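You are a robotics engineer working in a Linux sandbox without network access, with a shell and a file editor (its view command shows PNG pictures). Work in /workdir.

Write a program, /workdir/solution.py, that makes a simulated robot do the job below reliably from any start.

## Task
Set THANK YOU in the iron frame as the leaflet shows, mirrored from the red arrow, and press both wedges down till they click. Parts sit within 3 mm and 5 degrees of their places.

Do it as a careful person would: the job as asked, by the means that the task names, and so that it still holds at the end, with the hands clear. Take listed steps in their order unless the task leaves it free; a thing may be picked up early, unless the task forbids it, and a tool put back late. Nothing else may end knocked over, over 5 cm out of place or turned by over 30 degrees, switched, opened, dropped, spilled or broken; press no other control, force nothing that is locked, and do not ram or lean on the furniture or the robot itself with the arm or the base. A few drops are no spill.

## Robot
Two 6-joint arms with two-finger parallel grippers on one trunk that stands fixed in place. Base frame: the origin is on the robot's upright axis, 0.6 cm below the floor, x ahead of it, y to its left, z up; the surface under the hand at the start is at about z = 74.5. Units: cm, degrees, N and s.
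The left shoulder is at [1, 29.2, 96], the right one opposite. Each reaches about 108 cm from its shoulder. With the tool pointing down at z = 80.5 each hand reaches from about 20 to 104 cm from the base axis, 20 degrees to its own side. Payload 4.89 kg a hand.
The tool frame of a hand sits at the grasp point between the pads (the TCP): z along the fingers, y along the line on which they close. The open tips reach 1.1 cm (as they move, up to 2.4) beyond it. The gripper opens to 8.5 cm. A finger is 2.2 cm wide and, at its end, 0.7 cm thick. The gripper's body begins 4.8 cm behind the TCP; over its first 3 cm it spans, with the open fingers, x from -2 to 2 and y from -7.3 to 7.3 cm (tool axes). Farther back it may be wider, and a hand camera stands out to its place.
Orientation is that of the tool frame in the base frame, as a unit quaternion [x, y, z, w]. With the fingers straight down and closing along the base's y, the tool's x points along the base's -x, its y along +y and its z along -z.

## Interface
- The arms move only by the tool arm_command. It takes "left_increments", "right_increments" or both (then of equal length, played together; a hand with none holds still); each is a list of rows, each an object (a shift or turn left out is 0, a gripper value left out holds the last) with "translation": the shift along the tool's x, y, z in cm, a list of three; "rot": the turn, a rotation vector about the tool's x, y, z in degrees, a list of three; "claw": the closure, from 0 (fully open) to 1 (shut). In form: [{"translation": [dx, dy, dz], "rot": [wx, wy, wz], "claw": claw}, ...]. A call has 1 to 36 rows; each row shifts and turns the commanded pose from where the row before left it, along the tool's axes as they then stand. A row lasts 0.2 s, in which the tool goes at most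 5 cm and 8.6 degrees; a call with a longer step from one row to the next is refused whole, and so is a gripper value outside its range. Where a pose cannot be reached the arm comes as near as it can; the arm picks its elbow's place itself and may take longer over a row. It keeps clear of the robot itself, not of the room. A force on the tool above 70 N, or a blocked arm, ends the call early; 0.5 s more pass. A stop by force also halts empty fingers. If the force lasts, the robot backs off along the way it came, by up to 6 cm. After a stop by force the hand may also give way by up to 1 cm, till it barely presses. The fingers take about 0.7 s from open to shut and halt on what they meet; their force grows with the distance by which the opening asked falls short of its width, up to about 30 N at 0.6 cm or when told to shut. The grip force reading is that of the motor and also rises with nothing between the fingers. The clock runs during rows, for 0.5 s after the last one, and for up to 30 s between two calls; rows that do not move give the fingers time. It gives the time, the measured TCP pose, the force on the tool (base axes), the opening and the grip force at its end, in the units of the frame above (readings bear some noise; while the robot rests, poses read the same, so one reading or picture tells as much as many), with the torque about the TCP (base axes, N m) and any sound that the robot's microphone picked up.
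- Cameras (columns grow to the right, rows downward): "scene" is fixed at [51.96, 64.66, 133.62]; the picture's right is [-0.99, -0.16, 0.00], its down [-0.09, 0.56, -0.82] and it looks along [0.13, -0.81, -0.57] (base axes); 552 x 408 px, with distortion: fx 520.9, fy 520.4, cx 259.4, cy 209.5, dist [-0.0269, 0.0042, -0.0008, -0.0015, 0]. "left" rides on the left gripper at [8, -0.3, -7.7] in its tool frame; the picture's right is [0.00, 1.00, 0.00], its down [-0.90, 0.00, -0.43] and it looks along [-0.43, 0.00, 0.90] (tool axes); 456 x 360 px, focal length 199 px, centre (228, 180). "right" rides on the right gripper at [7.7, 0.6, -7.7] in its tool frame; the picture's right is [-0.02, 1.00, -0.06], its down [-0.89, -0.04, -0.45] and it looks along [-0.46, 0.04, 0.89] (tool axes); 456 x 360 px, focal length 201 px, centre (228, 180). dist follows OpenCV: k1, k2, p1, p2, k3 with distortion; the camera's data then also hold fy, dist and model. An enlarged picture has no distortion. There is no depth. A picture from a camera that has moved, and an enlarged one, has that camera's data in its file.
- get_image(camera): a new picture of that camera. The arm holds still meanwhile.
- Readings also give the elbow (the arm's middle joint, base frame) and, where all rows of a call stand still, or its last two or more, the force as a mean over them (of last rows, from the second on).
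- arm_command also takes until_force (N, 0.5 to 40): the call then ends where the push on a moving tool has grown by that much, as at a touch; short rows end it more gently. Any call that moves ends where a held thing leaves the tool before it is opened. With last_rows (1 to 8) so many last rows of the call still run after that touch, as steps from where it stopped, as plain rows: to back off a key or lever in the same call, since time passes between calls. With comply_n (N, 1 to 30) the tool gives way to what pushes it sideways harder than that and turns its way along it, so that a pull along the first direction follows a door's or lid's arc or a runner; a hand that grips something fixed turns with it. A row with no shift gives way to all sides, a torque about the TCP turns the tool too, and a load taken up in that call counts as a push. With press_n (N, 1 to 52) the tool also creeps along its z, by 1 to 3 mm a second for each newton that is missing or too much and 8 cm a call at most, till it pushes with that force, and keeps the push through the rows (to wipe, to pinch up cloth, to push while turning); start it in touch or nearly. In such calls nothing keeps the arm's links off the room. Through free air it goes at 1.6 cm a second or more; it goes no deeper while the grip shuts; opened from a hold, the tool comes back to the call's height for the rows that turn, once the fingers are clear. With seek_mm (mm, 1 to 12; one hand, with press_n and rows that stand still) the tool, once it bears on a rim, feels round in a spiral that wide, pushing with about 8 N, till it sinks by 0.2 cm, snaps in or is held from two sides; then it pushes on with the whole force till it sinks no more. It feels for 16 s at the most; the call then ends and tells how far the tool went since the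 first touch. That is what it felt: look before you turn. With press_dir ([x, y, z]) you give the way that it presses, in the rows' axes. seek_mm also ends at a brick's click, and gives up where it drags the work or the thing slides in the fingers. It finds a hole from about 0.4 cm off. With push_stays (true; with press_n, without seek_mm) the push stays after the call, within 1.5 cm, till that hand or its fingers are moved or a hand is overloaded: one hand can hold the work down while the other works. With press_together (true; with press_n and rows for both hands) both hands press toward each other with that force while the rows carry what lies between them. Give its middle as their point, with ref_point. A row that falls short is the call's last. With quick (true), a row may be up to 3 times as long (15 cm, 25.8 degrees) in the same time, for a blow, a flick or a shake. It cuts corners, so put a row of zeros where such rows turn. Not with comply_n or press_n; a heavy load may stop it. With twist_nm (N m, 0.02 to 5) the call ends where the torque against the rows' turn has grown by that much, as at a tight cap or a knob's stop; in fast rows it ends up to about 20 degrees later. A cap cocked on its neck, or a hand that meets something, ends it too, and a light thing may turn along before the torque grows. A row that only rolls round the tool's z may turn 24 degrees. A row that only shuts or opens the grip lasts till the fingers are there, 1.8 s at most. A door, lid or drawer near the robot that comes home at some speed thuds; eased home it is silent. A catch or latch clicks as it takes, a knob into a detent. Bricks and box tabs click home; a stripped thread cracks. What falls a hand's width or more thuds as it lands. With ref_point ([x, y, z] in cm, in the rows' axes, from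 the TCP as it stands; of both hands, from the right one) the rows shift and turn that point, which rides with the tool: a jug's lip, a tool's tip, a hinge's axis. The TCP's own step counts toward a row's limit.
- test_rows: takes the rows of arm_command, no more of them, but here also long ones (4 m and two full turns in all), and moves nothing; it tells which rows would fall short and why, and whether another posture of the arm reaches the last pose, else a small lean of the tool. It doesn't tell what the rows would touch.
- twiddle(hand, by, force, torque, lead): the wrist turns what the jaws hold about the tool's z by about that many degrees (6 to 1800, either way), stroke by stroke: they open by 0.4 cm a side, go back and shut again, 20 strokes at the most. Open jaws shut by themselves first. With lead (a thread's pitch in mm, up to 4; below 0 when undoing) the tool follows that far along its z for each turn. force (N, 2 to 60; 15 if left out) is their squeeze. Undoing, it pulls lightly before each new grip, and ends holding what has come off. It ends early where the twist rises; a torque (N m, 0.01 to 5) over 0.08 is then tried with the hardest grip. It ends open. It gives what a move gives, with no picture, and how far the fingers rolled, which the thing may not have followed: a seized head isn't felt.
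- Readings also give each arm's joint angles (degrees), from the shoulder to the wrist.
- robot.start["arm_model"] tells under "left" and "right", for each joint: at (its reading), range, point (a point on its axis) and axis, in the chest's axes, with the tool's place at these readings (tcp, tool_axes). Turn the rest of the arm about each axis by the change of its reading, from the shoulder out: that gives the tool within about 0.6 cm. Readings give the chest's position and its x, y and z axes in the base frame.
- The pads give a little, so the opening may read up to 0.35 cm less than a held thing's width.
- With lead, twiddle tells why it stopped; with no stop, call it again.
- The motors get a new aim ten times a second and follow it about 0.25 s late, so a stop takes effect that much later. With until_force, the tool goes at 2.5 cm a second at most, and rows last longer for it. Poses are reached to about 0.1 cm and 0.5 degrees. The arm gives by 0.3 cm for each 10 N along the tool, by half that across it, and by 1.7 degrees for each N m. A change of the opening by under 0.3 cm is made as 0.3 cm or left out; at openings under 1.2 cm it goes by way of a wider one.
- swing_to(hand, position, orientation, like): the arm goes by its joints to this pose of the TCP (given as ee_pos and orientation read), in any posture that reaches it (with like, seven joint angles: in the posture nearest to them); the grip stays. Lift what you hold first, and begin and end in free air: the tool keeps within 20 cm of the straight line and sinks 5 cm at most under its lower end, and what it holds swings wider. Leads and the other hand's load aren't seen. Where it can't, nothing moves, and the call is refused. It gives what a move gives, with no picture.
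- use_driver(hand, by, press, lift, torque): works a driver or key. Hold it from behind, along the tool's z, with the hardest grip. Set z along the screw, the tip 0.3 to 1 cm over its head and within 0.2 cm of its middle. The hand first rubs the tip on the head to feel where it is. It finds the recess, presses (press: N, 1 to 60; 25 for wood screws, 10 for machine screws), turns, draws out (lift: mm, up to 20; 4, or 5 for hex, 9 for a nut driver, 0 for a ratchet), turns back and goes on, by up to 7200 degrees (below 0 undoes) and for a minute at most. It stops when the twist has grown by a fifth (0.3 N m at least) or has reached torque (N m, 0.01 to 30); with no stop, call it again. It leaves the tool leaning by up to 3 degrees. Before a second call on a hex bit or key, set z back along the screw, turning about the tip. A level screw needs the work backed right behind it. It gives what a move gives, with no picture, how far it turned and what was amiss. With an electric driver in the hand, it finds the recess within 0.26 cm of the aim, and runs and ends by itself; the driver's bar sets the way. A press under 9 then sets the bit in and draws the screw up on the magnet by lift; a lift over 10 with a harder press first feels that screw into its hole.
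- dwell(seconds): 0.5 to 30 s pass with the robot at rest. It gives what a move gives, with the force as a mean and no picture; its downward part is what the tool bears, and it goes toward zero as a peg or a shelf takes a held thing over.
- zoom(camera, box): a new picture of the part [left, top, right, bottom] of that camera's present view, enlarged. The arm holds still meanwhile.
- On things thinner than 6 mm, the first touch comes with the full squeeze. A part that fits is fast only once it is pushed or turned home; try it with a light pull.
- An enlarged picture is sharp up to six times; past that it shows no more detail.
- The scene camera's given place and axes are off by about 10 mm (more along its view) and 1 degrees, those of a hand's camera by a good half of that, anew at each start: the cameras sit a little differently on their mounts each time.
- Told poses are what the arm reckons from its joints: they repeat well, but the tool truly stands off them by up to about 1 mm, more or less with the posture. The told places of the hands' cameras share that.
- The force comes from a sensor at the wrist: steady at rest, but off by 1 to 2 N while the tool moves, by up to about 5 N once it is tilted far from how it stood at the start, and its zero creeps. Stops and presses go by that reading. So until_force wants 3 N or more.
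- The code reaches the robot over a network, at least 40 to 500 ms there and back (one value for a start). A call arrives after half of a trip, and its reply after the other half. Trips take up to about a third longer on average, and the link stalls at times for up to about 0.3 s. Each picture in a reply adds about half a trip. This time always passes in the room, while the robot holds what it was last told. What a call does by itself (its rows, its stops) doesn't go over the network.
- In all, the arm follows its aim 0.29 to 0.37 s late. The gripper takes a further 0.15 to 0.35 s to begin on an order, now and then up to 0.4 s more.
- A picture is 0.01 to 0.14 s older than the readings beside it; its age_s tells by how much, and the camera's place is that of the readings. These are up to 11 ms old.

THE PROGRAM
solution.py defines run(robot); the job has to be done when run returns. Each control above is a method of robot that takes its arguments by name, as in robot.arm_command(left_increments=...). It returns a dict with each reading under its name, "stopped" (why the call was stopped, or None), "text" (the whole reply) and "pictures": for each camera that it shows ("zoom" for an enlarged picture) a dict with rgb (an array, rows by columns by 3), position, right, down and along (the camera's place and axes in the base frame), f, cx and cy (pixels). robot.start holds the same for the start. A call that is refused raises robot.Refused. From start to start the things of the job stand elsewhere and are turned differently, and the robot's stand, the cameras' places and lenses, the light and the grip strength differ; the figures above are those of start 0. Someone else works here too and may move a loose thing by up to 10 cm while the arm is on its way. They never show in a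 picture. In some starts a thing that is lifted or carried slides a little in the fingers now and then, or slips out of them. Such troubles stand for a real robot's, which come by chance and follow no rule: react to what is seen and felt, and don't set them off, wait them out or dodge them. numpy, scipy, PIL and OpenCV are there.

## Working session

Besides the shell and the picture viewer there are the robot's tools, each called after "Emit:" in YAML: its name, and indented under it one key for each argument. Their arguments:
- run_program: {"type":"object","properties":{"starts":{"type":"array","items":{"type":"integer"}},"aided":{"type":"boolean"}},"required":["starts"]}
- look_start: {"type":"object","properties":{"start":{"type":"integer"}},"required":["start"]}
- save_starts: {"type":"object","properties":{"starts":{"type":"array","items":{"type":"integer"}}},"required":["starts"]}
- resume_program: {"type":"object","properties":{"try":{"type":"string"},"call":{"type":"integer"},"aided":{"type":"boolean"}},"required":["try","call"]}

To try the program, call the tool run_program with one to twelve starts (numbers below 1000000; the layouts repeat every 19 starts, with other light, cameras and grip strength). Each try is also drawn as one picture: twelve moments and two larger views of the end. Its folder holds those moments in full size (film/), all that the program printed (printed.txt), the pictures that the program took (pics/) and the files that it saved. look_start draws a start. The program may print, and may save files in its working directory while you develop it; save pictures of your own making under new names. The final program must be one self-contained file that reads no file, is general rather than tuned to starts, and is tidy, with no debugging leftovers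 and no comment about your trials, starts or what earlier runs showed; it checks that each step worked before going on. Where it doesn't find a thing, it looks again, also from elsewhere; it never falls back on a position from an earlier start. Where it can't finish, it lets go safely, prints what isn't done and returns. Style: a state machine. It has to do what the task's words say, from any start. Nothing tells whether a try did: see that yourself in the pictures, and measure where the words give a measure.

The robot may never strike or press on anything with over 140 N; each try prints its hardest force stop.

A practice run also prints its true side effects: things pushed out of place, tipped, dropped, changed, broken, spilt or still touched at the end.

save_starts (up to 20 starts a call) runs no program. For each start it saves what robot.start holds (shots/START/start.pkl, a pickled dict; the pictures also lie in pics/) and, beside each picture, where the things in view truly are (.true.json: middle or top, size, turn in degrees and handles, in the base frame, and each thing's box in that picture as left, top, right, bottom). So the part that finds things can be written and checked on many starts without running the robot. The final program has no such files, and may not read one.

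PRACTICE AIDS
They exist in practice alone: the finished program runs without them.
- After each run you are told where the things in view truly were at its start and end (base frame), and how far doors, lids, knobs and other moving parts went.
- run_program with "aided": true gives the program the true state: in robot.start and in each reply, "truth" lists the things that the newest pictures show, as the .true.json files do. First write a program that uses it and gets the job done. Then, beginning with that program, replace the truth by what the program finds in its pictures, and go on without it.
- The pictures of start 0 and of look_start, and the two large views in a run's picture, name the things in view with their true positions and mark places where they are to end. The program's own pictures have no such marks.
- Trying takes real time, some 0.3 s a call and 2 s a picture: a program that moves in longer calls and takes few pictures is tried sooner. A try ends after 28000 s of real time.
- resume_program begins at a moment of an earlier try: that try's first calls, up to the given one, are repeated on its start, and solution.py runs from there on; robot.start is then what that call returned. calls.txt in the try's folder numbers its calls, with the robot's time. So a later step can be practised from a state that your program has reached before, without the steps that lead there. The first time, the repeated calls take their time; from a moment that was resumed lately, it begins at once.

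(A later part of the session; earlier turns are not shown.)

Emit:
run_program:
  starts: [0,1,2,3,5,6,8,10]

```text
start 0: the program ran to its end; ended at 865 s after 426 calls; force stops 0; side effects: none; picture: runs/014_start0/film.png
truly, at the start (base frame, cm): letter t block middle [56.1, -18.8, 76.6], turned 97.0 degrees; letter h block middle [65.9, 21.1, 76.6], turned 124.0 degrees; letter a block middle [69.8, -30.2, 76.6], turned -81.0 degrees; letter n block middle [55.2, 10.2, 76.6], turned -83.0 degrees; letter k block middle [80.1, -6.0, 76.6], turned -8.0 degrees; letter y block middle [70.6, -37.4, 76.6], turned 119.0 degrees; letter o block middle [80.9, -13.2, 76.6], turned -168.0 degrees; letter u block middle [81.0, -28.9, 76.6], turned 100.0 degrees; sprig block middle [58.6, 3.1, 76.6], turned -4.0 degrees; brass wedge middle [54.5, -7.6, 76.4], turned 112.0 degrees; brass wedge middle [82.6, -18.6, 76.4], turned 41.0 degrees; letter e block middle [68.2, -24.7, 76.6], turned -95.0 degrees; iron type frame middle [69.1, -8.5, 76.2], turned -93.0 degrees; letter l block middle [77.9, 7.3, 76.5], turned -88.0 degrees; green project board middle [68.6, -8.5, 74.9], turned -93.0 degrees
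truly, at the end (base frame, cm): letter t block middle [71.7, -16.2, 77.1], turned -93.0 degrees; letter h block middle [71.8, -13.4, 77.1], turned 87.0 degrees; letter a block middle [72.0, -10.1, 77.1], turned -93.0 degrees; letter n block middle [72.2, -6.7, 77.1], turned -93.0 degrees; letter k block middle [72.4, -3.5, 77.1], turned -93.0 degrees; letter y block middle [65.8, -15.7, 77.1], turned -93.0 degrees; letter o block middle [66.0, -12.5, 77.1], turned 87.0 degrees; letter u block middle [66.2, -9.1, 77.1], turned -93.0 degrees; sprig block middle [66.4, -4.7, 77.1], turned -93.0 degrees; brass wedge middle [72.5, -0.9, 77.0], turned -94.0 degrees; brass wedge middle [66.6, -0.6, 77.0], turned -93.0 degrees
Setback in bring: stopped in row 13 (right hand): the held thing left the tool; the commanded pose is now the measured one
THANK YOU is set, and both wedges have clicked.

start 1: the program ran to its end; ended at 849 s after 376 calls; force stops 0; side effects: none; picture: runs/014_start1/film.png
truly, at the start (base frame, cm): letter t block middle [72.7, -23.0, 75.8], turned -119.0 degrees; letter h block middle [60.8, 10.8, 75.8], turned 107.0 degrees; letter a block middle [92.3, -12.7, 75.8], turned 111.0 degrees; letter n block middle [88.6, 24.0, 75.5], turned -16.0 degrees; letter k block middle [64.9, -1.0, 75.8], turned 37.0 degrees; letter y block middle [87.1, -6.3, 75.8], turned 84.0 degrees; letter o block middle [62.0, 23.7, 75.8], turned 105.0 degrees; letter u block middle [73.8, -15.3, 75.8], turned 154.0 degrees; sprig block middle [58.5, 34.8, 75.8], turned -46.0 degrees; brass wedge middle [80.9, -22.7, 75.7], turned 139.0 degrees; brass wedge middle [89.1, -23.5, 75.7], turned -34.0 degrees; letter e block middle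 [80.1, -8.2, 75.7], turned -78.0 degrees; letter l block middle [80.0, 25.6, 75.8], turned -71.0 degrees; iron type frame middle [76.2, 7.8, 75.4], turned -76.0 degrees; green project board middle [75.7, 7.7, 74.2], turned -76.0 degrees
truly, at the end (base frame, cm): letter t block middle [80.8, 1.3, 76.3], turned -76.0 degrees; letter h block middle [80.1, 3.9, 76.3], turned 104.0 degrees; letter a block middle [79.4, 7.0, 76.3], turned -76.0 degrees; letter n block middle [78.6, 10.3, 76.3], turned -77.0 degrees; letter k block middle [77.9, 13.4, 76.3], turned -77.0 degrees; letter y block middle [75.2, 0.0, 76.3], turned -76.0 degrees; letter o block middle [74.4, 3.1, 76.3], turned 104.0 degrees; letter u block middle [73.6, 6.3, 76.3], turned -76.0 degrees; sprig block middle [72.6, 10.5, 76.3], turned -76.0 degrees; brass wedge middle [77.3, 15.8, 76.2], turned 103.0 degrees; brass wedge middle [71.7, 14.4, 76.2], turned -77.0 degrees; beech feed block middle [53.4, 82.6, 76.2], turned -73.0 degrees
THANK YOU is set, and both wedges have clicked.

start 2: the program ran to its end; ended at 906 s after 426 calls; force stops 0; side effects: none; picture: runs/014_start2/film.png
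truly, at the start (base frame, cm): letter t block middle [54.4, -5.3, 76.6], turned -65.0 degrees; letter h block middle [50.4, 5.5, 76.3], turned -75.0 degrees; letter a block middle [73.5, 23.8, 76.6], turned 44.0 degrees; letter n block middle [62.2, -24.0, 76.6], turned 111.0 degrees; letter k block middle [59.1, 28.7, 76.6], turned 15.0 degrees; letter y block middle [52.2, -19.7, 76.6], turned 43.0 degrees; letter o block middle [78.6, -18.8, 76.4], turned 144.0 degrees; letter u block middle [66.3, 33.0, 76.2], turned -91.0 degrees; sprig block middle [61.5, 17.1, 76.6], turned 96.0 degrees; brass wedge middle [80.0, -5.2, 76.3], turned 62.0 degrees; brass wedge middle [52.8, 2.1, 76.5], turned -10.0 degrees; letter e block middle [64.2, -17.8, 76.6], turned -98.0 degrees; letter l block middle [74.8, 12.3, 76.5], turned -91.0 degrees; iron type frame middle [65.7, -2.4, 76.2], turned -96.0 degrees; green project board middle [65.2, -2.3, 75.0], turned -96.0 degrees
truly, at the end (base frame, cm): letter t block middle [67.8, -9.7, 77.1], turned -96.0 degrees; letter h block middle [68.1, -7.1, 77.1], turned 84.0 degrees; letter a block middle [68.4, -4.0, 77.1], turned -96.0 degrees; letter n block middle [68.7, -0.8, 77.1], turned 84.0 degrees; letter k block middle [69.0, 2.3, 77.1], turned -96.0 degrees; letter y block middle [62.2, -9.1, 77.1], turned -96.0 degrees; letter o block middle [62.6, -6.0, 77.1], turned 84.0 degrees; letter u block middle [62.8, -2.8, 77.1], turned -96.0 degrees; sprig block middle [63.3, 1.4, 77.1], turned -95.0 degrees; brass wedge middle [63.7, 5.2, 77.0], turned 85.0 degrees; brass wedge middle [69.3, 4.6, 77.0], turned -94.0 degrees
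THANK YOU is set, and both wedges have clicked.

start 3: the program ran to its end; ended at 814 s after 430 calls; force stops 0; side effects: none; picture: runs/014_start3/film.png
truly, at the start (base frame, cm): letter t block middle [78.0, -9.7, 75.7], turned -47.0 degrees; letter h block middle [47.3, -2.2, 75.8], turned 59.0 degrees; letter a block middle [77.8, -21.0, 75.6], turned 51.0 degrees; letter n block middle [75.5, 24.6, 75.1], turned 98.0 degrees; letter k block middle [48.0, -17.0, 75.6], turned 53.0 degrees; letter y block middle [52.5, 29.8, 75.9], turned -31.0 degrees; letter o block middle [66.7, -23.6, 75.1], turned 74.0 degrees; letter u block middle [74.1, 34.6, 75.6], turned 38.0 degrees; sprig block middle [57.6, 41.1, 75.9], turned -138.0 degrees; brass wedge middle [75.7, 16.7, 75.5], turned 125.0 degrees; brass wedge middle [54.6, -19.8, 75.8], turned -154.0 degrees; iron type frame middle [61.0, 13.1, 75.6], turned -84.0 degrees; green project board middle [60.6, 13.1, 74.4], turned -84.0 degrees; letter l block middle [67.1, 29.3, 76.0], turned -79.0 degrees; letter e block middle [62.5, -2.4, 76.0], turned -86.0 degrees; greeting leaflet middle [90.3, 15.9, 87.3], turned -84.0 degrees
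truly, at the end (base frame, cm): letter t block middle [64.3, 6.8, 76.4], turned -84.0 degrees; letter h block middle [64.0, 9.3, 76.4], turned 96.0 degrees; letter a block middle [63.8, 12.1, 76.4], turned -85.0 degrees; letter n block middle [63.5, 15.1, 76.4], turned 95.0 degrees; letter k block middle [63.2, 17.9, 76.4], turned -85.0 degrees; letter y block middle [59.2, 6.4, 76.4], turned -85.0 degrees; letter o block middle [58.9, 9.2, 76.4], turned -85.0 degrees; letter u block middle [58.6, 12.1, 76.4], turned -85.0 degrees; sprig block middle [58.2, 16.1, 76.4], turned -84.0 degrees; brass wedge middle [57.9, 19.6, 76.3], turned 96.0 degrees; brass wedge middle [63.0, 20.1, 76.3], turned 96.0 degrees
THANK YOU is set, and both wedges have clicked.

start 5: the program ran to its end; ended at 1431 s after 610 calls; force stops 0; side effects: none; picture: runs/014_start5/film.png
truly, at the start (base frame, cm): letter t block middle [35.7, -68.8, 75.0], turned -60.0 degrees; letter h block middle [39.3, -63.2, 75.0], turned 5.0 degrees; letter a block middle [52.0, -15.8, 75.0], turned 122.0 degrees; letter n block middle [51.3, -60.9, 75.0], turned -53.0 degrees; letter k block middle [72.8, -24.7, 75.0], turned 127.0 degrees; letter y block middle [33.4, -61.4, 75.0], turned 12.0 degrees; letter o block middle [55.6, -55.1, 75.0], turned 158.0 degrees; letter u block middle [58.3, -14.0, 75.0], turned 56.0 degrees; sprig block middle [72.4, -17.1, 75.0], turned 24.0 degrees; brass wedge middle [34.5, -35.4, 74.0], turned -55.0 degrees; brass wedge middle [34.7, -50.2, 74.9], turned 88.0 degrees; letter e block middle [43.5, -53.2, 74.9], turned -123.0 degrees; iron type frame middle [51.5, -39.8, 74.6], turned -121.0 degrees; green project board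 middle [51.1, -39.5, 73.5], turned -121.0 degrees; letter l block middle [65.9, -30.2, 75.0], turned -116.0 degrees
truly, at the end (base frame, cm): letter t block middle [50.3, -47.1, 75.5], turned -121.0 degrees; letter h block middle [51.6, -44.8, 75.5], turned -121.0 degrees; letter a block middle [53.1, -42.3, 75.5], turned -121.0 degrees; letter n block middle [54.7, -39.7, 75.5], turned 59.0 degrees; letter k block middle [56.2, -37.2, 75.5], turned -121.0 degrees; letter y block middle [45.7, -44.2, 75.5], turned -121.0 degrees; letter o block middle [47.2, -41.7, 75.5], turned -121.0 degrees; letter u block middle [48.9, -39.0, 75.5], turned -121.0 degrees; sprig block middle [51.0, -35.5, 75.5], turned -121.0 degrees; brass wedge middle [34.5, -35.4, 74.0], turned -55.0 degrees; brass wedge middle [57.4, -35.2, 75.4], turned 60.0 degrees; iron type frame middle [51.5, -39.8, 74.6], turned -121.0 degrees; green project board middle [51.1, -39.5, 73.5], turned -121.0 degrees; letter e block middle [43.5, -53.2, 74.9], turned -123.0 degrees; letter l block middle [65.9, -30.2, 75.0], turned -116.0 degrees
Setback in pick: the left hand does not get to its pose
Setback in pick: the left hand does not get to its pose
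Setback in pick: the left hand does not get to its pose
Setback in pick: the left hand does not get to its pose
Setback in pick: the right hand has no clear way
Setback in pick: the left hand does not get to its pose
Setback in pick: the left hand does not get to its pose
Setback in pick: the left hand does not get to its pose
Not done: the wedge is not in its place
Setback in finish: the right hand has no clear way

start 6: the program ran to its end; ended at 950 s after 479 calls; force stops 0; side effects: none; picture: runs/014_start6/film.png
truly, at the start (base frame, cm): letter t block middle [83.6, -26.4, 74.7], turned 38.0 degrees; letter h block middle [50.4, 35.5, 75.3], turned -114.0 degrees; letter a block middle [62.5, 36.3, 75.4], turned 73.0 degrees; letter n block middle [52.8, 22.1, 75.2], turned 61.0 degrees; letter k block middle [58.5, 14.3, 75.4], turned -10.0 degrees; letter y block middle [55.2, 26.5, 75.4], turned -126.0 degrees; letter o block middle [61.4, -1.0, 75.4], turned 107.0 degrees; letter u block middle [81.0, 22.2, 75.4], turned -39.0 degrees; sprig block middle [60.1, 7.2, 75.4], turned 139.0 degrees; brass wedge middle [68.5, -14.3, 75.3], turned 26.0 degrees; brass wedge middle [86.1, -2.8, 75.3], turned -153.0 degrees; letter e block middle [75.3, -6.0, 75.4], turned -80.0 degrees; iron type frame middle [72.0, 9.0, 75.1], turned -78.0 degrees; letter l block middle [76.4, 25.7, 75.5], turned -73.0 degrees; green project board middle [71.6, 8.9, 73.9], turned -78.0 degrees
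truly, at the end (base frame, cm): letter t block middle [76.4, 2.6, 75.9], turned -78.0 degrees; letter h block middle [75.9, 5.2, 75.9], turned 102.0 degrees; letter a block middle [75.2, 8.2, 75.9], turned -78.0 degrees; letter n block middle [74.5, 11.4, 76.0], turned -78.0 degrees; letter k block middle [73.8, 14.5, 75.9], turned -80.0 degrees; letter y block middle [70.8, 1.5, 75.9], turned -78.0 degrees; letter o block middle [70.2, 4.5, 75.9], turned 102.0 degrees; letter u block middle [69.5, 7.7, 75.9], turned -78.0 degrees; sprig block middle [68.7, 11.9, 75.9], turned -78.0 degrees; brass wedge middle [73.3, 16.8, 75.8], turned -79.0 degrees; brass wedge middle [67.8, 15.7, 75.9], turned 100.0 degrees; beech feed block middle [51.9, 77.8, 75.9], turned -69.0 degrees
Setback in pick: the H does not lie as it did
THANK YOU is set, and both wedges have clicked.

start 8: the program ran to its end; ended at 1017 s after 474 calls; force stops 0; side effects: none; picture: runs/014_start8/film.png
truly, at the start (base frame, cm): letter t block middle [77.9, 29.6, 75.9], turned 77.0 degrees; letter h block middle [62.7, 1.4, 75.9], turned 98.0 degrees; letter a block middle [56.4, -12.0, 75.9], turned -175.0 degrees; letter n block middle [53.0, -21.2, 75.9], turned -174.0 degrees; letter k block middle [72.8, -26.6, 75.9], turned 153.0 degrees; letter y block middle [62.8, -26.4, 75.9], turned -116.0 degrees; letter o block middle [73.1, 23.6, 75.9], turned -147.0 degrees; letter u block middle [90.9, 5.4, 75.8], turned 36.0 degrees; sprig block middle [72.3, 32.0, 75.9], turned 101.0 degrees; brass wedge middle [82.1, -16.0, 75.8], turned -7.0 degrees; brass wedge middle [77.3, -37.9, 75.5], turned 24.0 degrees; letter e block middle [70.1, -16.0, 75.9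], turned -106.0 degrees; letter l block middle [85.3, 11.8, 76.0], turned -99.0 degrees; iron type frame middle [73.9, -1.1, 75.6], turned -104.0 degrees; green project board middle [73.4, -1.0, 74.4], turned -104.0 degrees
truly, at the end (base frame, cm): letter t block middle [74.9, -8.6, 76.4], turned -105.0 degrees; letter h block middle [75.5, -6.0, 76.4], turned -105.0 degrees; letter a block middle [76.2, -3.1, 76.4], turned -104.0 degrees; letter n block middle [77.1, 0.0, 76.4], turned 76.0 degrees; letter k block middle [77.8, 3.0, 76.4], turned -104.0 degrees; letter y block middle [69.5, -7.1, 76.4], turned -104.0 degrees; letter o block middle [70.3, -4.2, 76.4], turned 76.0 degrees; letter u block middle [71.0, -1.1, 76.4], turned -104.0 degrees; sprig block middle [72.1, 3.0, 76.4], turned -104.0 degrees; brass wedge middle [78.4, 5.3, 76.3], turned -105.0 degrees; brass wedge middle [73.0, 6.6, 76.3], turned 77.0 degrees
Setback in bring: stopped in row 6 (right hand): the held thing left the tool; the commanded pose is now the measured one
Setback in bring: stopped in row 7 (left hand): the held thing left the tool; the commanded pose is now the measured one
THANK YOU is set, and both wedges have clicked.

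start 10: the program ran to its end; ended at 663 s after 340 calls; force stops 0; side effects: none; picture: runs/014_start10/film.png
truly, at the start (base frame, cm): letter t block middle [51.9, 8.5, 75.1], turned 178.0 degrees; letter h block middle [66.1, 41.1, 75.9], turned -40.0 degrees; letter a block middle [50.9, 15.7, 75.5], turned -8.0 degrees; letter n block middle [65.8, 33.5, 75.9], turned 93.0 degrees; letter k block middle [57.1, -8.5, 75.9], turned 107.0 degrees; letter y block middle [56.2, 3.9, 75.9], turned -40.0 degrees; letter o block middle [83.8, -12.3, 75.9], turned 51.0 degrees; letter u block middle [61.1, 47.4, 75.9], turned -165.0 degrees; sprig block middle [54.5, 38.4, 75.9], turned 6.0 degrees; brass wedge middle [78.9, 2.6, 75.8], turned 158.0 degrees; brass wedge middle [76.7, -14.7, 75.8], turned 93.0 degrees; letter l block middle [74.1, 32.3, 76.0], turned -80.0 degrees; iron type frame middle [67.9, 15.4, 75.5], turned -85.0 degrees; green project board middle [67.4, 15.4, 74.3], turned -85.0 degrees; letter e block middle [69.5, -0.8, 75.9], turned -87.0 degrees; greeting leaflet middle [95.3, 20.3, 87.2], turned -85.0 degrees
truly, at the end (base frame, cm): letter t block middle [71.2, 8.8, 76.4], turned -85.0 degrees; letter h block middle [71.0, 11.4, 76.4], turned -84.0 degrees; letter a block middle [70.7, 14.3, 76.4], turned -84.0 degrees; letter n block middle [70.4, 17.4, 76.4], turned 95.0 degrees; letter k block middle [70.2, 20.4, 76.4], turned -84.0 degrees; letter y block middle [65.9, 8.4, 76.4], turned -85.0 degrees; letter o block middle [65.6, 11.3, 76.4], turned -85.0 degrees; letter u block middle [65.3, 14.4, 76.4], turned -85.0 degrees; sprig block middle [64.9, 18.5, 76.4], turned -85.0 degrees; brass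 wedge middle [70.0, 22.7, 76.3], turned 95.0 degrees; brass wedge middle [64.6, 22.2, 76.3], turned -85.0 degrees
THANK YOU is set, and both wedges have clicked.
```

```bash
cd /workdir && cat dev/src/1_geometry.py dev/src/4_arm.py dev/src/5_plan.py
```

```text
"""Sets THANK YOU in the iron type frame and locks both rows with the brass wedges.

Models of the frame and of the parts are fitted to enlarged pictures of the hand cameras, a
planner picks grasps (and regrasps on the board where needed), and the state machine in `Job`
moves one part after the other, checking each step. Units: cm, degrees, N.
"""
import contextlib
import itertools
from collections import Counter, namedtuple
from functools import cached_property, lru_cache

import cv2
import numpy as np
from scipy import ndimage
from scipy.optimize import least_squares, minimize
from scipy.spatial.transform import Rotation

# ------------------------------------------------------------------------------------------------
# Geometry. A pose is a 4 x 4 matrix.

UP = np.array([0.0, 0.0, 1.0])
CORNERS = np.array(list(itertools.product((-1.0, 1.0), repeat=3)))
SQUARE = np.array([[1.0, 1.0], [-1.0, 1.0], [-1.0, -1.0], [1.0, -1.0]])
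inverse = np.linalg.inv


def length(vectors):
    return np.linalg.norm(vectors, axis=-1)


def unit(vectors):
    return vectors / np.maximum(length(vectors), 1e-9)[..., None]


def wrapped(angle):
    return (angle + 180.0) % 360.0 - 180.0


def bearing(vector):
    return np.degrees(np.arctan2(vector[1], vector[0]))


def shift(vector):
    pose = np.eye(4)
    pose[:3, 3] = vector
    return pose


def turn(x=0.0, y=0.0, z=0.0):
    """The turn by the rotation vector (x, y, z)."""
    pose = np.eye(4)
    pose[:3, :3] = cv2.Rodrigues(np.radians([x, y, z]))[0]
    return pose


def turn_vector(pose):
    return Rotation.from_matrix(pose[:3, :3]).as_rotvec(degrees=True)


def placed(pose, position):
    """The orientation of `pose` at another position."""
    return shift(position - pose[:3, 3]) @ pose


def carry(pose, points):
    return np.asarray(points, float) @ pose[:3, :3].T + pose[:3, 3]


def tilt(pose):
    return np.degrees(np.arccos(np.clip(pose[2, 2], -1.0, 1.0)))


def at_height(points, z):
    return np.column_stack([points, np.full(len(points), z)])


class Box(namedtuple("Box", "pose half")):
    def corners(self):
        return carry(self.pose, CORNERS * self.half)

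    def grown(self, margin):
        return Box(self.pose, self.half + margin)

    def distance(self, points):
        """Signed distance from the box's surface, negative inside."""
        beyond = np.moveaxis(np.abs((points - self.pose[:3, 3]) @ self.pose[:3, :3]) - self.half, -1, 0).copy()
        return np.sqrt((np.maximum(beyond, 0.0) ** 2).sum(axis=0)) + np.minimum(beyond.max(axis=0), 0.0)

    def plan_distance(self, points):
        """The same as seen from above: the box counts as endless along its most upright axis."""
        endless = np.where(np.arange(3) == np.abs(self.pose[2, :3]).argmax(), 1e3, self.half)
        return Box(self.pose, endless).distance(points)


# ------------------------------------------------------------------------------------------------
# The kit at scale 1; its true scale is measured. In the axes of the frame and of each part,
# x points to the arrow's end of a row and y to the head of the letters.

FRAME_HALF = np.array([9.75, 6.1])
FRAME_HEIGHT = 1.55
CHANNEL_HALF = np.array([8.155, 1.75])
CHANNEL_DEPTH = 1.0
ROW_Y = (2.75, -2.75)
ARROW = (9.0, 2.75, 0.0)
ROWS = (("T", "H", "A", "N", "K"), ("Y", "O", "U", "sprig"))
SPARES = ("E", "L")
WEDGE = "wedge"
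SYMMETRIC = ("H", "N", "O", WEDGE)  # the same after half a turn
WIDTHS = {"T": 2.3, "H": 2.9, "A": 3.1, "N": 3.3, "K": 2.7, "Y": 2.5, "O": 3.5, "U": 2.8,
          "sprig": 5.53, "E": 2.45, "L": 2.1, WEDGE: 1.8}
PLAY = 0.03
BEVEL = 0.02
INK_Z = 1.33


def mirrored(half, flip=(-1, 1)):
    return half + [(x * flip[0], y * flip[1]) for x, y in reversed(half)]


def half_turned(half):
    return half + [(-x, -y) for x, y in half]


LEAF = [(-87, 11), (-116, 27), (-137, 62), (-151, 135), (-89, 116), (-54, 94), (-37, 62), (-30, 11)]
STALK = [(-258, 0), (-209, 30), (-173, 42), (-135, 33), (-100, 11)]
STALK += [(x + 120 * pair, y) for pair in range(3) for x, y in LEAF] + [(257, 11)]
GLYPHS = {  # outlines of the mirrored faces, in tenths of a millimetre
    "T": [mirrored([(97, 150), (97, 92), (29, 92), (29, -150)])],
    "H": [mirrored([(69, 29), (69, 150), (127, 150), (127, -150), (69, -150), (69, -29)])],
    "A": [mirrored([(30, 150), (137, -150), (75, -150), (56, -96)]), [(0, 64), (35, -38), (-35, -38)]],
    "N": [half_turned([(147, 150), (80, 150), (-89, -66), (-89, 150), (-147, 150)])],
    "K": [[(117, 150), (59, 150), (59, 36), (-45, 150), (-121, 150), (-13, 29), (-121, -150),
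           (-55, -150), (28, -15), (59, -49), (59, -150), (117, -150)]],
    "Y": [mirrored([(0, 54), (50, 150), (107, 150), (107, 135), (29, -17), (29, -150)])],
    "O": [half_turned(mirrored([(157, 54), (150, 91), (128, 123), (98, 143), (62, 150)])),
          half_turned(mirrored([(99, 54), (89, 81), (65, 92)]))],
    "U": [mirrored([(30, -91), (53, -79), (64, -55), (64, 150), (122, 150), (122, -54), (114, -91),
                    (93, -123), (62, -143), (26, -150)])],
    "sprig": [mirrored(STALK, (1, -1))],
    "E": [mirrored([(-84, 29), (47, 29), (47, 92), (-105, 92), (-105, 150), (105, 150)], (1, -1))],
    "L": [[(87, 150), (29, 150), (29, -92), (-87, -92), (-87, -150), (87, -150)]],
    WEDGE: [],
}
WEDGE_PROFILE = [(-0.52, -1.0), (0.52, -1.0), (0.89, -0.25), (0.89, 1.09), (-0.89, 1.09), (-0.89, -0.25)]

YELLOW, GREEN, LIGHT, PLAIN = range(4)  # what rises across an edge; PLAIN: any change of colour
WOOD, INK = 1, 2

Edges = namedtuple("Edges", "points tangents faces")
Shape = namedtuple("Shape", "body glyph edges half")


def sample_edges(segments, spacing, margin):
    """Points along (start, end, normals of the two adjoining faces) segments."""
    points, tangents, faces = [], [], []
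    for start, end, normals in segments:
        span = length(end - start) - 2 * margin
        count = int(span / spacing + 0.7)
        direction = unit(end - start)
        for index in range(count):
            points.append(start + direction * (margin + span * (index + 0.5) / count))
            tangents.append(direction)
            faces.append(normals)
    return Edges(np.array(points), np.array(tangents), np.array(faces, float))


def sides(ring):
    return zip(ring, np.roll(ring, -1, axis=0))


@lru_cache(maxsize=None)
def part_shape(kind):
    """A part is a prism along y with its foot at z = -1, and a raised glyph on top."""
    if kind == WEDGE:
        profile, half = np.array(WEDGE_PROFILE), np.array([WIDTHS[kind] / 2, 1.68, 1.05])
    else:
        half = np.array([WIDTHS[kind] / 2, 1.7, 1.165])
        profile = SQUARE * (half[0] - BEVEL, 1.0 - BEVEL)
    ring = np.insert(profile, 1, 0.0, axis=1)
    end = np.array([0.0, half[1] - BEVEL, 0.0])
    normals = [unit(np.cross(end, b - a)) for a, b in sides(ring)]
    segments = []
    for index, (a, b) in enumerate(sides(ring)):
        segments += [(a + side, b + side, (normals[index], unit(side))) for side in (end, -end)]
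        segments.append((a - end, a + end, (normals[index], normals[index - 1])))
    glyph = [at_height(np.array(outline) / 100.0, INK_Z) for outline in GLYPHS[kind]]
    segments += [(a, b, (UP, -UP)) for outline in glyph for a, b in sides(outline)]
    return Shape(np.vstack([ring + end, ring - end]), glyph, sample_edges(segments, 0.13, 0.1), half)


@lru_cache(maxsize=None)
def frame_edges():
    """The upper edges of the frame's walls, and the lower ones in the channels; the first face is the wall."""
    rings = [(at_height(SQUARE * FRAME_HALF, 0.0), 1)]
    rings += [(at_height(SQUARE * CHANNEL_HALF + (0, y), z), -1) for y in ROW_Y for z in (0.0, -CHANNEL_DEPTH)]
    return sample_edges([(a, b, (outward * unit(np.cross(b - a, UP)), UP))
                         for ring, outward in rings for a, b in sides(ring)], 0.2, 0.5)


class Thing:
    """A model at a pose, with a scale and the share of its edges that its last fit found."""

    def __init__(self, kind, pose, scale, quality=0.0):
        self.kind, self.pose, self.scale, self.quality = kind, pose, scale, quality

    @property
    def position(self):
        return self.pose[:3, 3]

    def moved(self, pose, scale=None):
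        return type(self)(self.kind, pose, scale or self.scale, self.quality)

    def world(self, points):
        return carry(self.pose, np.asarray(points) * self.scale)

    def seen_edges(self, edges, view):
        """Edge points, their pixels, their normals there, and how squarely their faces are seen."""
        rotation = self.pose[:3, :3]
        points = self.world(edges.points)
        pixels = view.project(points)
        along = unit(view.project(points + 0.01 * edges.tangents @ rotation.T) - pixels)
        facing = np.einsum("nfi,ni->nf", edges.faces, unit(view.position - points) @ rotation)
        return points, pixels, along[:, ::-1] * (-1, 1), facing


def fill(image, polygons, value):
    cv2.fillPoly(image, [np.round(polygon * 16).astype(np.int32) for polygon in polygons], value, shift=4)


def hull(pixels):
    return cv2.convexHull(pixels.astype(np.float32))[:, 0]


class Part(Thing):
    """A letter block, the sprig block or a wedge."""

    @property
    def shape(self):
        return part_shape(self.kind)

    def box(self):
        half = self.shape.half
        return Box(self.pose @ shift(UP * (half[2] - 1.0) * self.scale), half * self.scale)

    def twins(self):
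        """The poses in which the part looks the same."""
        return [self.pose @ turn(z=z) for z in ((0, 180) if self.kind in SYMMETRIC else (0,))]

    def slope(self):
        """The turn by which the part is off lying level on one of its faces."""
        axis = self.pose[:3, np.abs(self.pose[2, :3]).argmax()]
        sine = np.cross(UP, axis * np.sign(axis[2]))
        return unit(sine) * np.degrees(np.arcsin(length(sine)))

    def angle_to(self, pose):
        return min(length(turn_vector(inverse(twin) @ pose)) for twin in self.twins())

    def paint(self, view, relief=True):
        """A picture of WOOD and INK labels as the view would show the part."""
        labels = np.zeros(view.seen.shape, np.uint8)
        fill(labels, [hull(view.project(self.world(self.shape.body)))], WOOD)
        faces = [view.project(self.world(outline)) for outline in self.shape.glyph]
        if relief:
            for outline, face in zip(self.shape.glyph, faces):
                foot = view.project(self.world(at_height(outline[:, :2], 1.0)))
                for wall in np.stack([face, np.roll(face, 1, 0), np.roll(foot, 1, 0), foot], axis=1):
                    fill(labels, [wall], WOOD)
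        if faces and (view.position - self.world(UP * INK_Z)) @ self.pose[:3, 2] > 0:
            fill(labels, faces, INK)
        return labels

    def outline(self, view):
        """Visible edge points, their normals in the picture and what rises along these."""
        points, pixels, normals, facing = self.seen_edges(self.shape.edges, view)
        labels = self.paint(view)
        step = normals * max(2.0, 0.06 * view.density(self.position))
        ahead, behind = (view.pick(labels, pixels + side) == WOOD for side in (step, -step))
        faces = self.shape.edges.faces
        crease = ahead & behind & (facing.min(axis=1) > 0.15) & ((faces[:, 0] * faces[:, 1]).sum(axis=1) < 0.7)
        keep = ((ahead != behind) & (facing.max(axis=1) > 0)) | crease
        normals = np.where(ahead[:, None], normals, -normals)
        return points[keep], normals[keep], np.where(crease, PLAIN, YELLOW)[keep]


class Frame(Thing):
    """The iron frame; its origin is the middle of its top face."""

    def box(self):
        return Box(self.pose @ shift(-UP * FRAME_HEIGHT / 2 * self.scale),
                   np.append(FRAME_HALF, FRAME_HEIGHT / 2) * self.scale)

    def paint(self, view):
        """A picture that is 1 on the frame's iron and 2 on the floors of its channels."""
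        labels, floors, mouths = np.zeros((3,) + view.seen.shape, np.uint8)
        fill(labels, [hull(view.project(self.box().corners()))], 1)
        for image, z in ((floors, -CHANNEL_DEPTH), (mouths, 0.0)):
            fill(image, [view.project(self.world(at_height(SQUARE * CHANNEL_HALF + (0, y), z)))
                         for y in ROW_Y], 1)
        return labels + floors * mouths

    def outline(self, view):
        edges = frame_edges()
        points, pixels, normals, facing = self.seen_edges(edges, view)
        wall = facing[:, 0]
        top = edges.points[:, 2] == 0
        outer = (np.abs(edges.points[:, :2]) > FRAME_HALF - 0.01).any(axis=1)
        crease = top & (wall > 0.25)
        keep = crease | np.where(top, wall < -0.02, wall > 0.02)
        outward = view.project(self.world(edges.points + 0.01 * edges.faces[:, 0])) - pixels
        normals = np.where((((normals * outward).sum(axis=1) > 0) != crease)[:, None], normals, -normals)
        return points[keep], normals[keep], np.where(outer & ~crease, GREEN, LIGHT)[keep]

    def seat(self, slot):
        """The part as it is to sit in the frame."""
        return Part(slot.kind, self.pose @ shift(np.array([slot.x, slot.y, 0.0]) * self.scale), self.scale)


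Slot = namedtuple("Slot", "kind x y")


def leaflet_slots():
    """The places in the leaflet's order: each row from the arrow's end, then the wedges."""
    blocks, wedges = [], []
    for kinds, y in zip(ROWS, ROW_Y):
        edge = CHANNEL_HALF[0]
        for kind in kinds + (WEDGE,):
            (wedges if kind == WEDGE else blocks).append(Slot(kind, edge - PLAY - WIDTHS[kind] / 2, y))
            edge -= PLAY + WIDTHS[kind]
    return blocks + wedges


SLOTS = leaflet_slots()
# ------------------------------------------------------------------------------------------------
# The arms

FULL_GAP = 8.5
GIVE = np.array([0.012, 0.012, 0.04])  # of the arm, per newton
HAND_DOWN = turn(y=180)


class Setback(Exception):
    """A step did not work; the state machine gets the hand clear and tries again."""


def hand_pose(position, yaw, pitch=0.0):
    """Fingers down, camera looking toward `yaw`; a positive pitch makes it look more steeply."""
    return shift(position) @ turn(z=yaw) @ HAND_DOWN @ turn(y=pitch)


def tip_reach(gap):
    """How far the fingertips reach beyond the TCP at this opening."""
    return np.interp(gap, (0.0, 1.7, 3.4, 4.25, 5.4, 6.45, 7.5, 8.5), (2.38, 2.39, 2.28, 2.18, 1.99, 1.76, 1.45, 1.07))


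def finger_bodies(gap):
    """Convex sets of points, in the tool's axes, that cover the pads, the fingers and the palm."""
    tip, inner = tip_reach(gap), gap / 2

    def section(half_width, near, far, z):
        return [(x, y, z) for x in (-half_width, half_width) for y in (near, far)]

    finger = [section(1.15, inner + 0.02, inner + 0.8, tip) + section(1.15, inner + 0.02, inner + 0.8, tip - 3.8),
              section(0.85, inner + 0.5, inner + 1.4, tip - 0.6) + section(1.0, inner + 0.5, inner + 1.9, tip - 3.8),
              section(1.7, inner, inner + 3.9, tip - 4.2) + section(2.1, 0.7, inner + 4.5, -5.5)]
< truncated lines 366-488 >
...    return
            self.command([placed(error @ self.aim, self.aim[:3, 3] + miss)] * 2)

    def feel(self, way, force, step=0.15):
        """Shifts the hand by `way` until it touches something; tells whether it did."""
        count = int(np.clip(np.ceil(length(way) / step), 1, 36))
        poses = [shift(way * (index + 1) / count) @ self.aim for index in range(count)]
        return bool(self.command(poses, until_force=force))

    def push(self, force):
        """Leads the commanded pose on until the hand bears straight down with about this force."""
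        if stopped := self.command([shift((self.force - UP * force) * GIVE) @ self.aim] * 6):
            raise Setback(stopped)

    def open_to(self, gap):
        self.command([self.aim], claw=float(np.clip(1 - gap / FULL_GAP, 0.0, 1.0)))

    @staticmethod
    def told_pose(picture):
        pose = shift(picture["position"])
        axes = np.column_stack([picture["right"], picture["down"], picture["along"]])
        pose[:3, :3] = Rotation.from_matrix(axes).as_matrix()
        return pose

    def within_reach(self, tool):
        """The pose, shifted toward or away from the shoulder as far as the arm needs."""
        inward = np.append(unit((self.base - tool[:3, 3])[:2]), 0.0)
        tools = np.array([shift(inward * way) @ tool for way in sorted(range(-25, 40), key=abs)])
        return tools[np.argmax(self.posture(tools)[0] > 1.0)]

    def vantage(self, target, distance, yaw, pitch):
        """A tool pose from which the camera sees the target, clear of the fingers."""
        tool = hand_pose(np.zeros(3), yaw, pitch)
        return self.within_reach(placed(tool, target - carry(tool @ self.mount, unit(np.array([0, -0.12, 1])) * distance)))

    def look(self, box):
        """An enlarged picture of the part of the camera's view that holds the box."""
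        f, centre, size = self.lens
        local = carry(inverse(self.tool @ self.mount @ self.offset), box.corners())
        pixels = f * local[:, :2] / np.maximum(local[:, 2:], 1.0) + centre
        low = np.clip(np.floor(pixels.min(axis=0)), 0, size - 24)
        high = np.clip(np.ceil(pixels.max(axis=0)), low + 24, size)
        try:
            picture = self.robot.zoom(camera=self.side, box=[int(v) for v in (*low, *high)])["pictures"]["zoom"]
        except self.robot.Refused as refusal:
            raise Setback(f"a picture was refused: {refusal}")
        told = self.told_pose(picture)
        self.tool = told @ inverse(self.mount)
        rgb = cv2.GaussianBlur(picture["rgb"].astype(np.float32), (0, 0), 0.8)
        view = View(rgb, told @ self.offset, picture["f"], (picture["cx"] - 0.5, picture["cy"] - 0.5), self.white)
        return view.without(carry(self.tool, body) for body in finger_bodies(self.gap))


# ------------------------------------------------------------------------------------------------
# Planning

PICK_PLAY, RELEASE_PLAY = 1.0, 0.5  # how much wider than a part the fingers open
HOVER = 4.5                         # how far back from a grasp the hand stops to look
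CARRY_HEIGHT = 4.8                  # of a carried part's lowest corner over the board
TIP_MARGIN = 0.18                   # between the fingertips and the frame
AMPLE_ROOM = 1.4                    # round the hand
FULL_DEPTH, MIDDLE_DEPTH, LEAST_DEPTH = (0.1, 0.0), (-0.2, 0.6), (-0.45, 2.0)  # tips past a part's middle, cost
REGRASP_COST = 3.0
HAND_SPHERES = np.array([(0.0, 4.3, -4.3, 3.2), (0.0, -4.3, -4.3, 3.2), (0.0, 0.0, -9.0, 4.8), (0.0, 0.0, -13.5, 5.0),
                         (0.0, 0.0, -18.0, 5.2), (8.8, 0.0, -9.5, 4.0), (5.0, 0.0, -11.0, 3.5)])

Grasps = namedtuple("Grasps", "tools widths costs")  # the tool's poses in the part's axes
Plan = namedtuple("Plan", "cost arm part grasp width goal slot")  # with no slot, the goal is on the board


@lru_cache(maxsize=None)
def all_grasps(kind, scale):
    """Grasps across either pair of side faces, from all round, more or less deep and off the middle."""
    entries = []
    for yaw, pitch, (depth, cost), aside in itertools.product(
            range(0, 360, 90), range(0, 360, 15), (FULL_DEPTH, MIDDLE_DEPTH, LEAST_DEPTH), (0.0, -0.45, 0.45)):
        width = 2 * scale * part_shape(kind).half[int(yaw % 180 == 0)]
        tool = hand_pose(np.zeros(3), yaw, pitch) @ shift([aside, 0.0, depth - tip_reach(width)])
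        entries.append((tool, width, cost + 0.5 * abs(aside)))
    return Grasps(*map(np.array, zip(*entries)))


@lru_cache(maxsize=64)
def hand_spheres(gap, play):
    """Rows of (x, y, z, radius) in the tool's axes that cover the hand as it shuts by `play` to `gap`."""
    rows = []
    for back, half_width, thickness in ((0.0, 1.12, 0.75), (0.6, 0.85, 1.4), (1.2, 1.12, 0.8), (1.4, 0.85, 1.45),
                                        (2.4, 1.1, 1.6), (4.2, 1.7, 3.8)):
        for x, y in itertools.product(np.linspace(-1, 1, 5), np.linspace(0, 1, 4)):
            if abs(x) == 1 or y == 1:
                rows += [(x * half_width, side * (gap / 2 + y * (thickness + play / 2)), tip_reach(gap) - back, 0.0)
                         for side in (1, -1)]
    return np.vstack([rows, HAND_SPHERES])


def carry_all(poses, points):
    return points @ poses[:, :3, :3].transpose(0, 2, 1) + poses[:, None, :3, 3]


class Bench(Scene):
    """The scene, and the moves that are possible in it."""

    def __init__(self, arms):
        super().__init__()
        self.arms = arms

    def carried(self, part):
        """The pose of the part straight above where it is, at the height for carrying."""
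        rise = self.board.corners()[:, 2].max() + CARRY_HEIGHT - part.box().corners()[:, 2].min()
        return shift(UP * max(rise, 1.0)) @ part.pose

    def obstacles(self, arm, part=None, with_frame=True):
        table = Box(self.board.pose @ shift(-UP * (self.board.half[2] + 50.0)), np.array([200.0, 200.0, 50.0]))
        boxes = [table, self.board] + [other.box() for other in self.others(part)] + [self.frame.box()] * with_frame
        boxes.append(self.leaflet.grown(0.4))
        return boxes + [Box(other.rest @ shift([3.0, 0.0, -17.0]), np.array([11.0, 10.0, 20.0]))
                        for other in self.arms if other is not arm]

    @staticmethod
    def clearance(arm, tools, spheres, obstacles):
        """For each tool pose, the room between the hand or wrist and the obstacles; -1 if out of reach."""
        spare, wrist, joint = arm.posture(tools)
        points = np.concatenate([carry_all(tools, spheres[:, :3]), wrist[:, None], joint[:, None]], axis=1)
        radii = np.append(spheres[:, 3], (7.0, 7.0))
        middles = points.mean(axis=0)
        spreads, lows = length(points - middles).max(axis=0) + radii, points[..., 2].min(axis=0) - radii
        room = np.full(len(tools), AMPLE_ROOM)
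        for box in obstacles:
            near = (box.distance(middles) < spreads + AMPLE_ROOM) & (lows < box.corners()[:, 2].max() + AMPLE_ROOM)
            if near.any():
                room = np.minimum(room, (box.distance(points[:, near]) - radii[near]).min(axis=1))
        return np.where(spare > 0, room, -1.0)

    def route(self, arm, goal, load=None):
        """Poses that lead the hand, with the part `load` in it, to the goal through free air; or None."""
        if self.leaflet is None:
            return [goal]
        spheres = hand_spheres(arm.gap, 0.0)
        if load:
            spheres = np.vstack([spheres, at_height(carry(inverse(arm.tool), load.box().corners()), 0.0)])
        obstacles = self.obstacles(arm)
        ends = self.clearance(arm, np.array([arm.aim, goal]), spheres, obstacles)
        for rise in (0.0, 5.0, 12.0, 24.0):
            detour = shift(rise * (UP - 0.4 * self.board.pose[:3, 1]))
            stations = [arm.within_reach(detour @ end) for end in (arm.aim, goal) if rise] + [goal]
            poses = [pose for leg in zip([arm.aim] + stations, stations) for pose in arm.path(*leg, 2.0)]
            if self.clearance(arm, np.array(poses), spheres, obstacles).min() > max(ends.min() - 0.2, 0.0):
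                return stations
        return None

    def drop_heights(self, tools, width):
        """How far over its seat the part has to be let go so that the fingertips stay off the frame."""
        tips = np.array([[-1.1, 0.0, tip_reach(width)], [1.1, 0.0, tip_reach(width)]])
        return np.maximum(self.frame.position[2] + TIP_MARGIN - carry_all(tools, tips)[..., 2].min(axis=1), 0.0)

    def grasp_costs(self, part, pose, grasps, in_frame=False):
        """For each arm and grasp, the cost of taking or leaving the part at this pose; infinite if impossible."""
        costs = np.full((len(self.arms), len(grasps.tools)), np.inf)
        tools = pose @ grasps.tools
        lean = np.degrees(np.arccos(np.clip(-tools[:, 2, 2], -1.0, 1.0)))
        for width in set(grasps.widths):
            chosen = np.flatnonzero((grasps.widths == width) & (lean < 62.0))
            base, low = grasps.costs[chosen] + (lean[chosen] / 30.0) ** 2, tools[chosen]
            if in_frame:
                drop = self.drop_heights(low, width)
                low[:, 2, 3] += drop
                fits = (drop < 0.62) & (lean[chosen] < 35.0) & (np.abs(grasps.tools[chosen, 1, 1]) > 0.9)
                base += np.where(fits, 4.0 * drop ** 2 + (lean[chosen] / 20.0) ** 4, np.inf)
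            if not np.isfinite(base).any():
                continue
            spheres = hand_spheres(width, RELEASE_PLAY if in_frame else PICK_PLAY)
            for index, arm in enumerate(self.arms):
                obstacles = self.obstacles(arm, part, with_frame=not in_frame)
                ways = (low, low @ shift(-UP * 1.5), low @ shift(-UP * HOVER), shift(UP * (CARRY_HEIGHT + 1.0)) @ low)
                room = np.min([self.clearance(arm, way, spheres, obstacles) for way in ways], axis=0)
                spare, _, joint = arm.posture(low)
                total = (base + 4.0 * np.maximum(0.55 - room, 0.0) + 0.3 * np.maximum(4.0 - spare, 0.0)
                         + length(joint - arm.base) / 60.0)
                costs[index, chosen] = np.where(room > 0.08, total, np.inf)
        return costs

    def free_spots(self, part):
        """A few places on the board with room to set the part down: near it, and within both arms' reach."""
        half = self.board.half
        points = carry(self.board.pose, [(x, y, half[2]) for x in np.arange(4.0 - half[0], half[0] - 4.0)
                                         for y in np.arange(4.0 - half[1], half[1] - 4.0)])
        room = np.min([thing.box().plan_distance(points) for thing in self.others(part) + [self.frame]], axis=0)
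        room -= length(part.box().half)
        points, cramp = points[room > 0.5], 8.0 * np.maximum(3.5 - room[room > 0.5], 0.0)
        spots = []
        for costs in (length(points - self.frame.position) + 0.5 * length(points - part.position),
                      2.0 * np.max([length(points - arm.base) for arm in self.arms], axis=0)) * 2:
            spots += [point for point in points[np.argsort(costs + cramp)]
                      if all(length(point - spot) > 7.0 for spot in spots)][:1]
        return spots

    def stops(self, part, faces, grasps):
        """Poses in which the part could be set down on the board, and the grasps' costs there."""
        poses, costs = [], [np.zeros((0, len(self.arms), len(grasps.tools)))]
        for (rank, spot), face, yaw in itertools.product(enumerate(self.free_spots(part)), faces, range(0, 360, 45)):
            poses.append(placed(self.frame.pose, spot) @ turn(z=yaw) @ resting(part.kind, part.scale, face))
            costs.append(self.grasp_costs(part, poses[-1], grasps)[None] + 0.1 * rank)
        return poses, np.concatenate(costs)

    def plan(self, part, slot):
        """The first move on the cheapest way into the slot (with no slot: to any free place), or None."""
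        grasps = all_grasps(part.kind, part.scale)
        start = self.grasp_costs(part, part.pose, grasps)
        if slot:
            poses = self.frame.seat(slot).twins()
            costs = np.array([self.grasp_costs(part, pose, grasps, in_frame=True) for pose in poses])
        else:
            poses, costs = self.stops(part, UPRIGHT + SIDEWAYS * (tilt(part.pose) > 45.0), grasps)
        useful = grasps.costs == MIDDLE_DEPTH[1]
        for row in (*start, *costs.min(axis=0, initial=np.inf), *(start + costs).min(axis=0, initial=np.inf)):
            useful[np.argsort(row)[:12]] = True
        grasps, start, costs = Grasps(*(field[useful] for field in grasps)), start[:, useful], costs[..., useful]
        ends = len(poses)
        for faces, enough in ((UPRIGHT, 2.0 * REGRASP_COST), (SIDEWAYS, np.inf), (None, np.inf)):
            remaining = np.where(np.arange(len(poses)) < ends, 0.0, np.inf)
            for _ in range(3):
                onward = (costs + remaining[:, None, None]).min(axis=0)
                remaining[ends:] = REGRASP_COST + (costs[ends:] + onward).min(axis=(1, 2))
            totals = start + costs + remaining[:, None, None]
            if totals.min(initial=np.inf) < enough or faces is None or np.isinf(start).all():
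                break
            more_poses, more_costs = self.stops(part, faces, grasps)
            poses, costs = poses + more_poses, np.concatenate([costs, more_costs])
        if np.isinf(totals).all():
            return None
        goal, arm, grasp = np.unravel_index(totals.argmin(), totals.shape)
        return Plan(totals.min(), self.arms[arm], part, grasps.tools[grasp], grasps.widths[grasp], poses[goal],
                    slot if goal < ends else None)

    def next_move(self, parts, slot):
        """A move that clears the slot, brings one of the parts nearer to it, or makes room to take one; or None."""
        def nearness(other, thing):
            return thing.box().distance(other.world(other.shape.edges.points)).min()

        seat = self.frame.seat(slot)
        in_the_way = [other for other in self.loose if other not in parts and nearness(other, seat) < 0.8]
        neighbours = [other for other in self.loose if other not in parts and other.kind not in SPARES
                      and nearness(other, parts[0]) < 3.0]
        for movers, goal in ((in_the_way, None), (parts, slot), (neighbours, None)):
            plans = [plan for plan in (self.plan(part, goal) for part in movers) if plan]
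            if plans:
                return min(plans, key=lambda plan: plan.cost - 10.0 * (nearness(plan.part, seat) < 0.8))
        return None

    def plan_set_down(self, plan):
        """The plan changed to end on the board, for a part that is already in the hand; or None."""
        poses, costs = self.stops(plan.part, UPRIGHT + SIDEWAYS + UPSIDE_DOWN, only(plan))
        costs = costs[:, self.arms.index(plan.arm), 0]
        return plan._replace(goal=poses[costs.argmin()], slot=None) if np.isfinite(costs).any() else None


def only(plan):
    return Grasps(plan.grasp[None], np.array([plan.width]), np.zeros(1))
```

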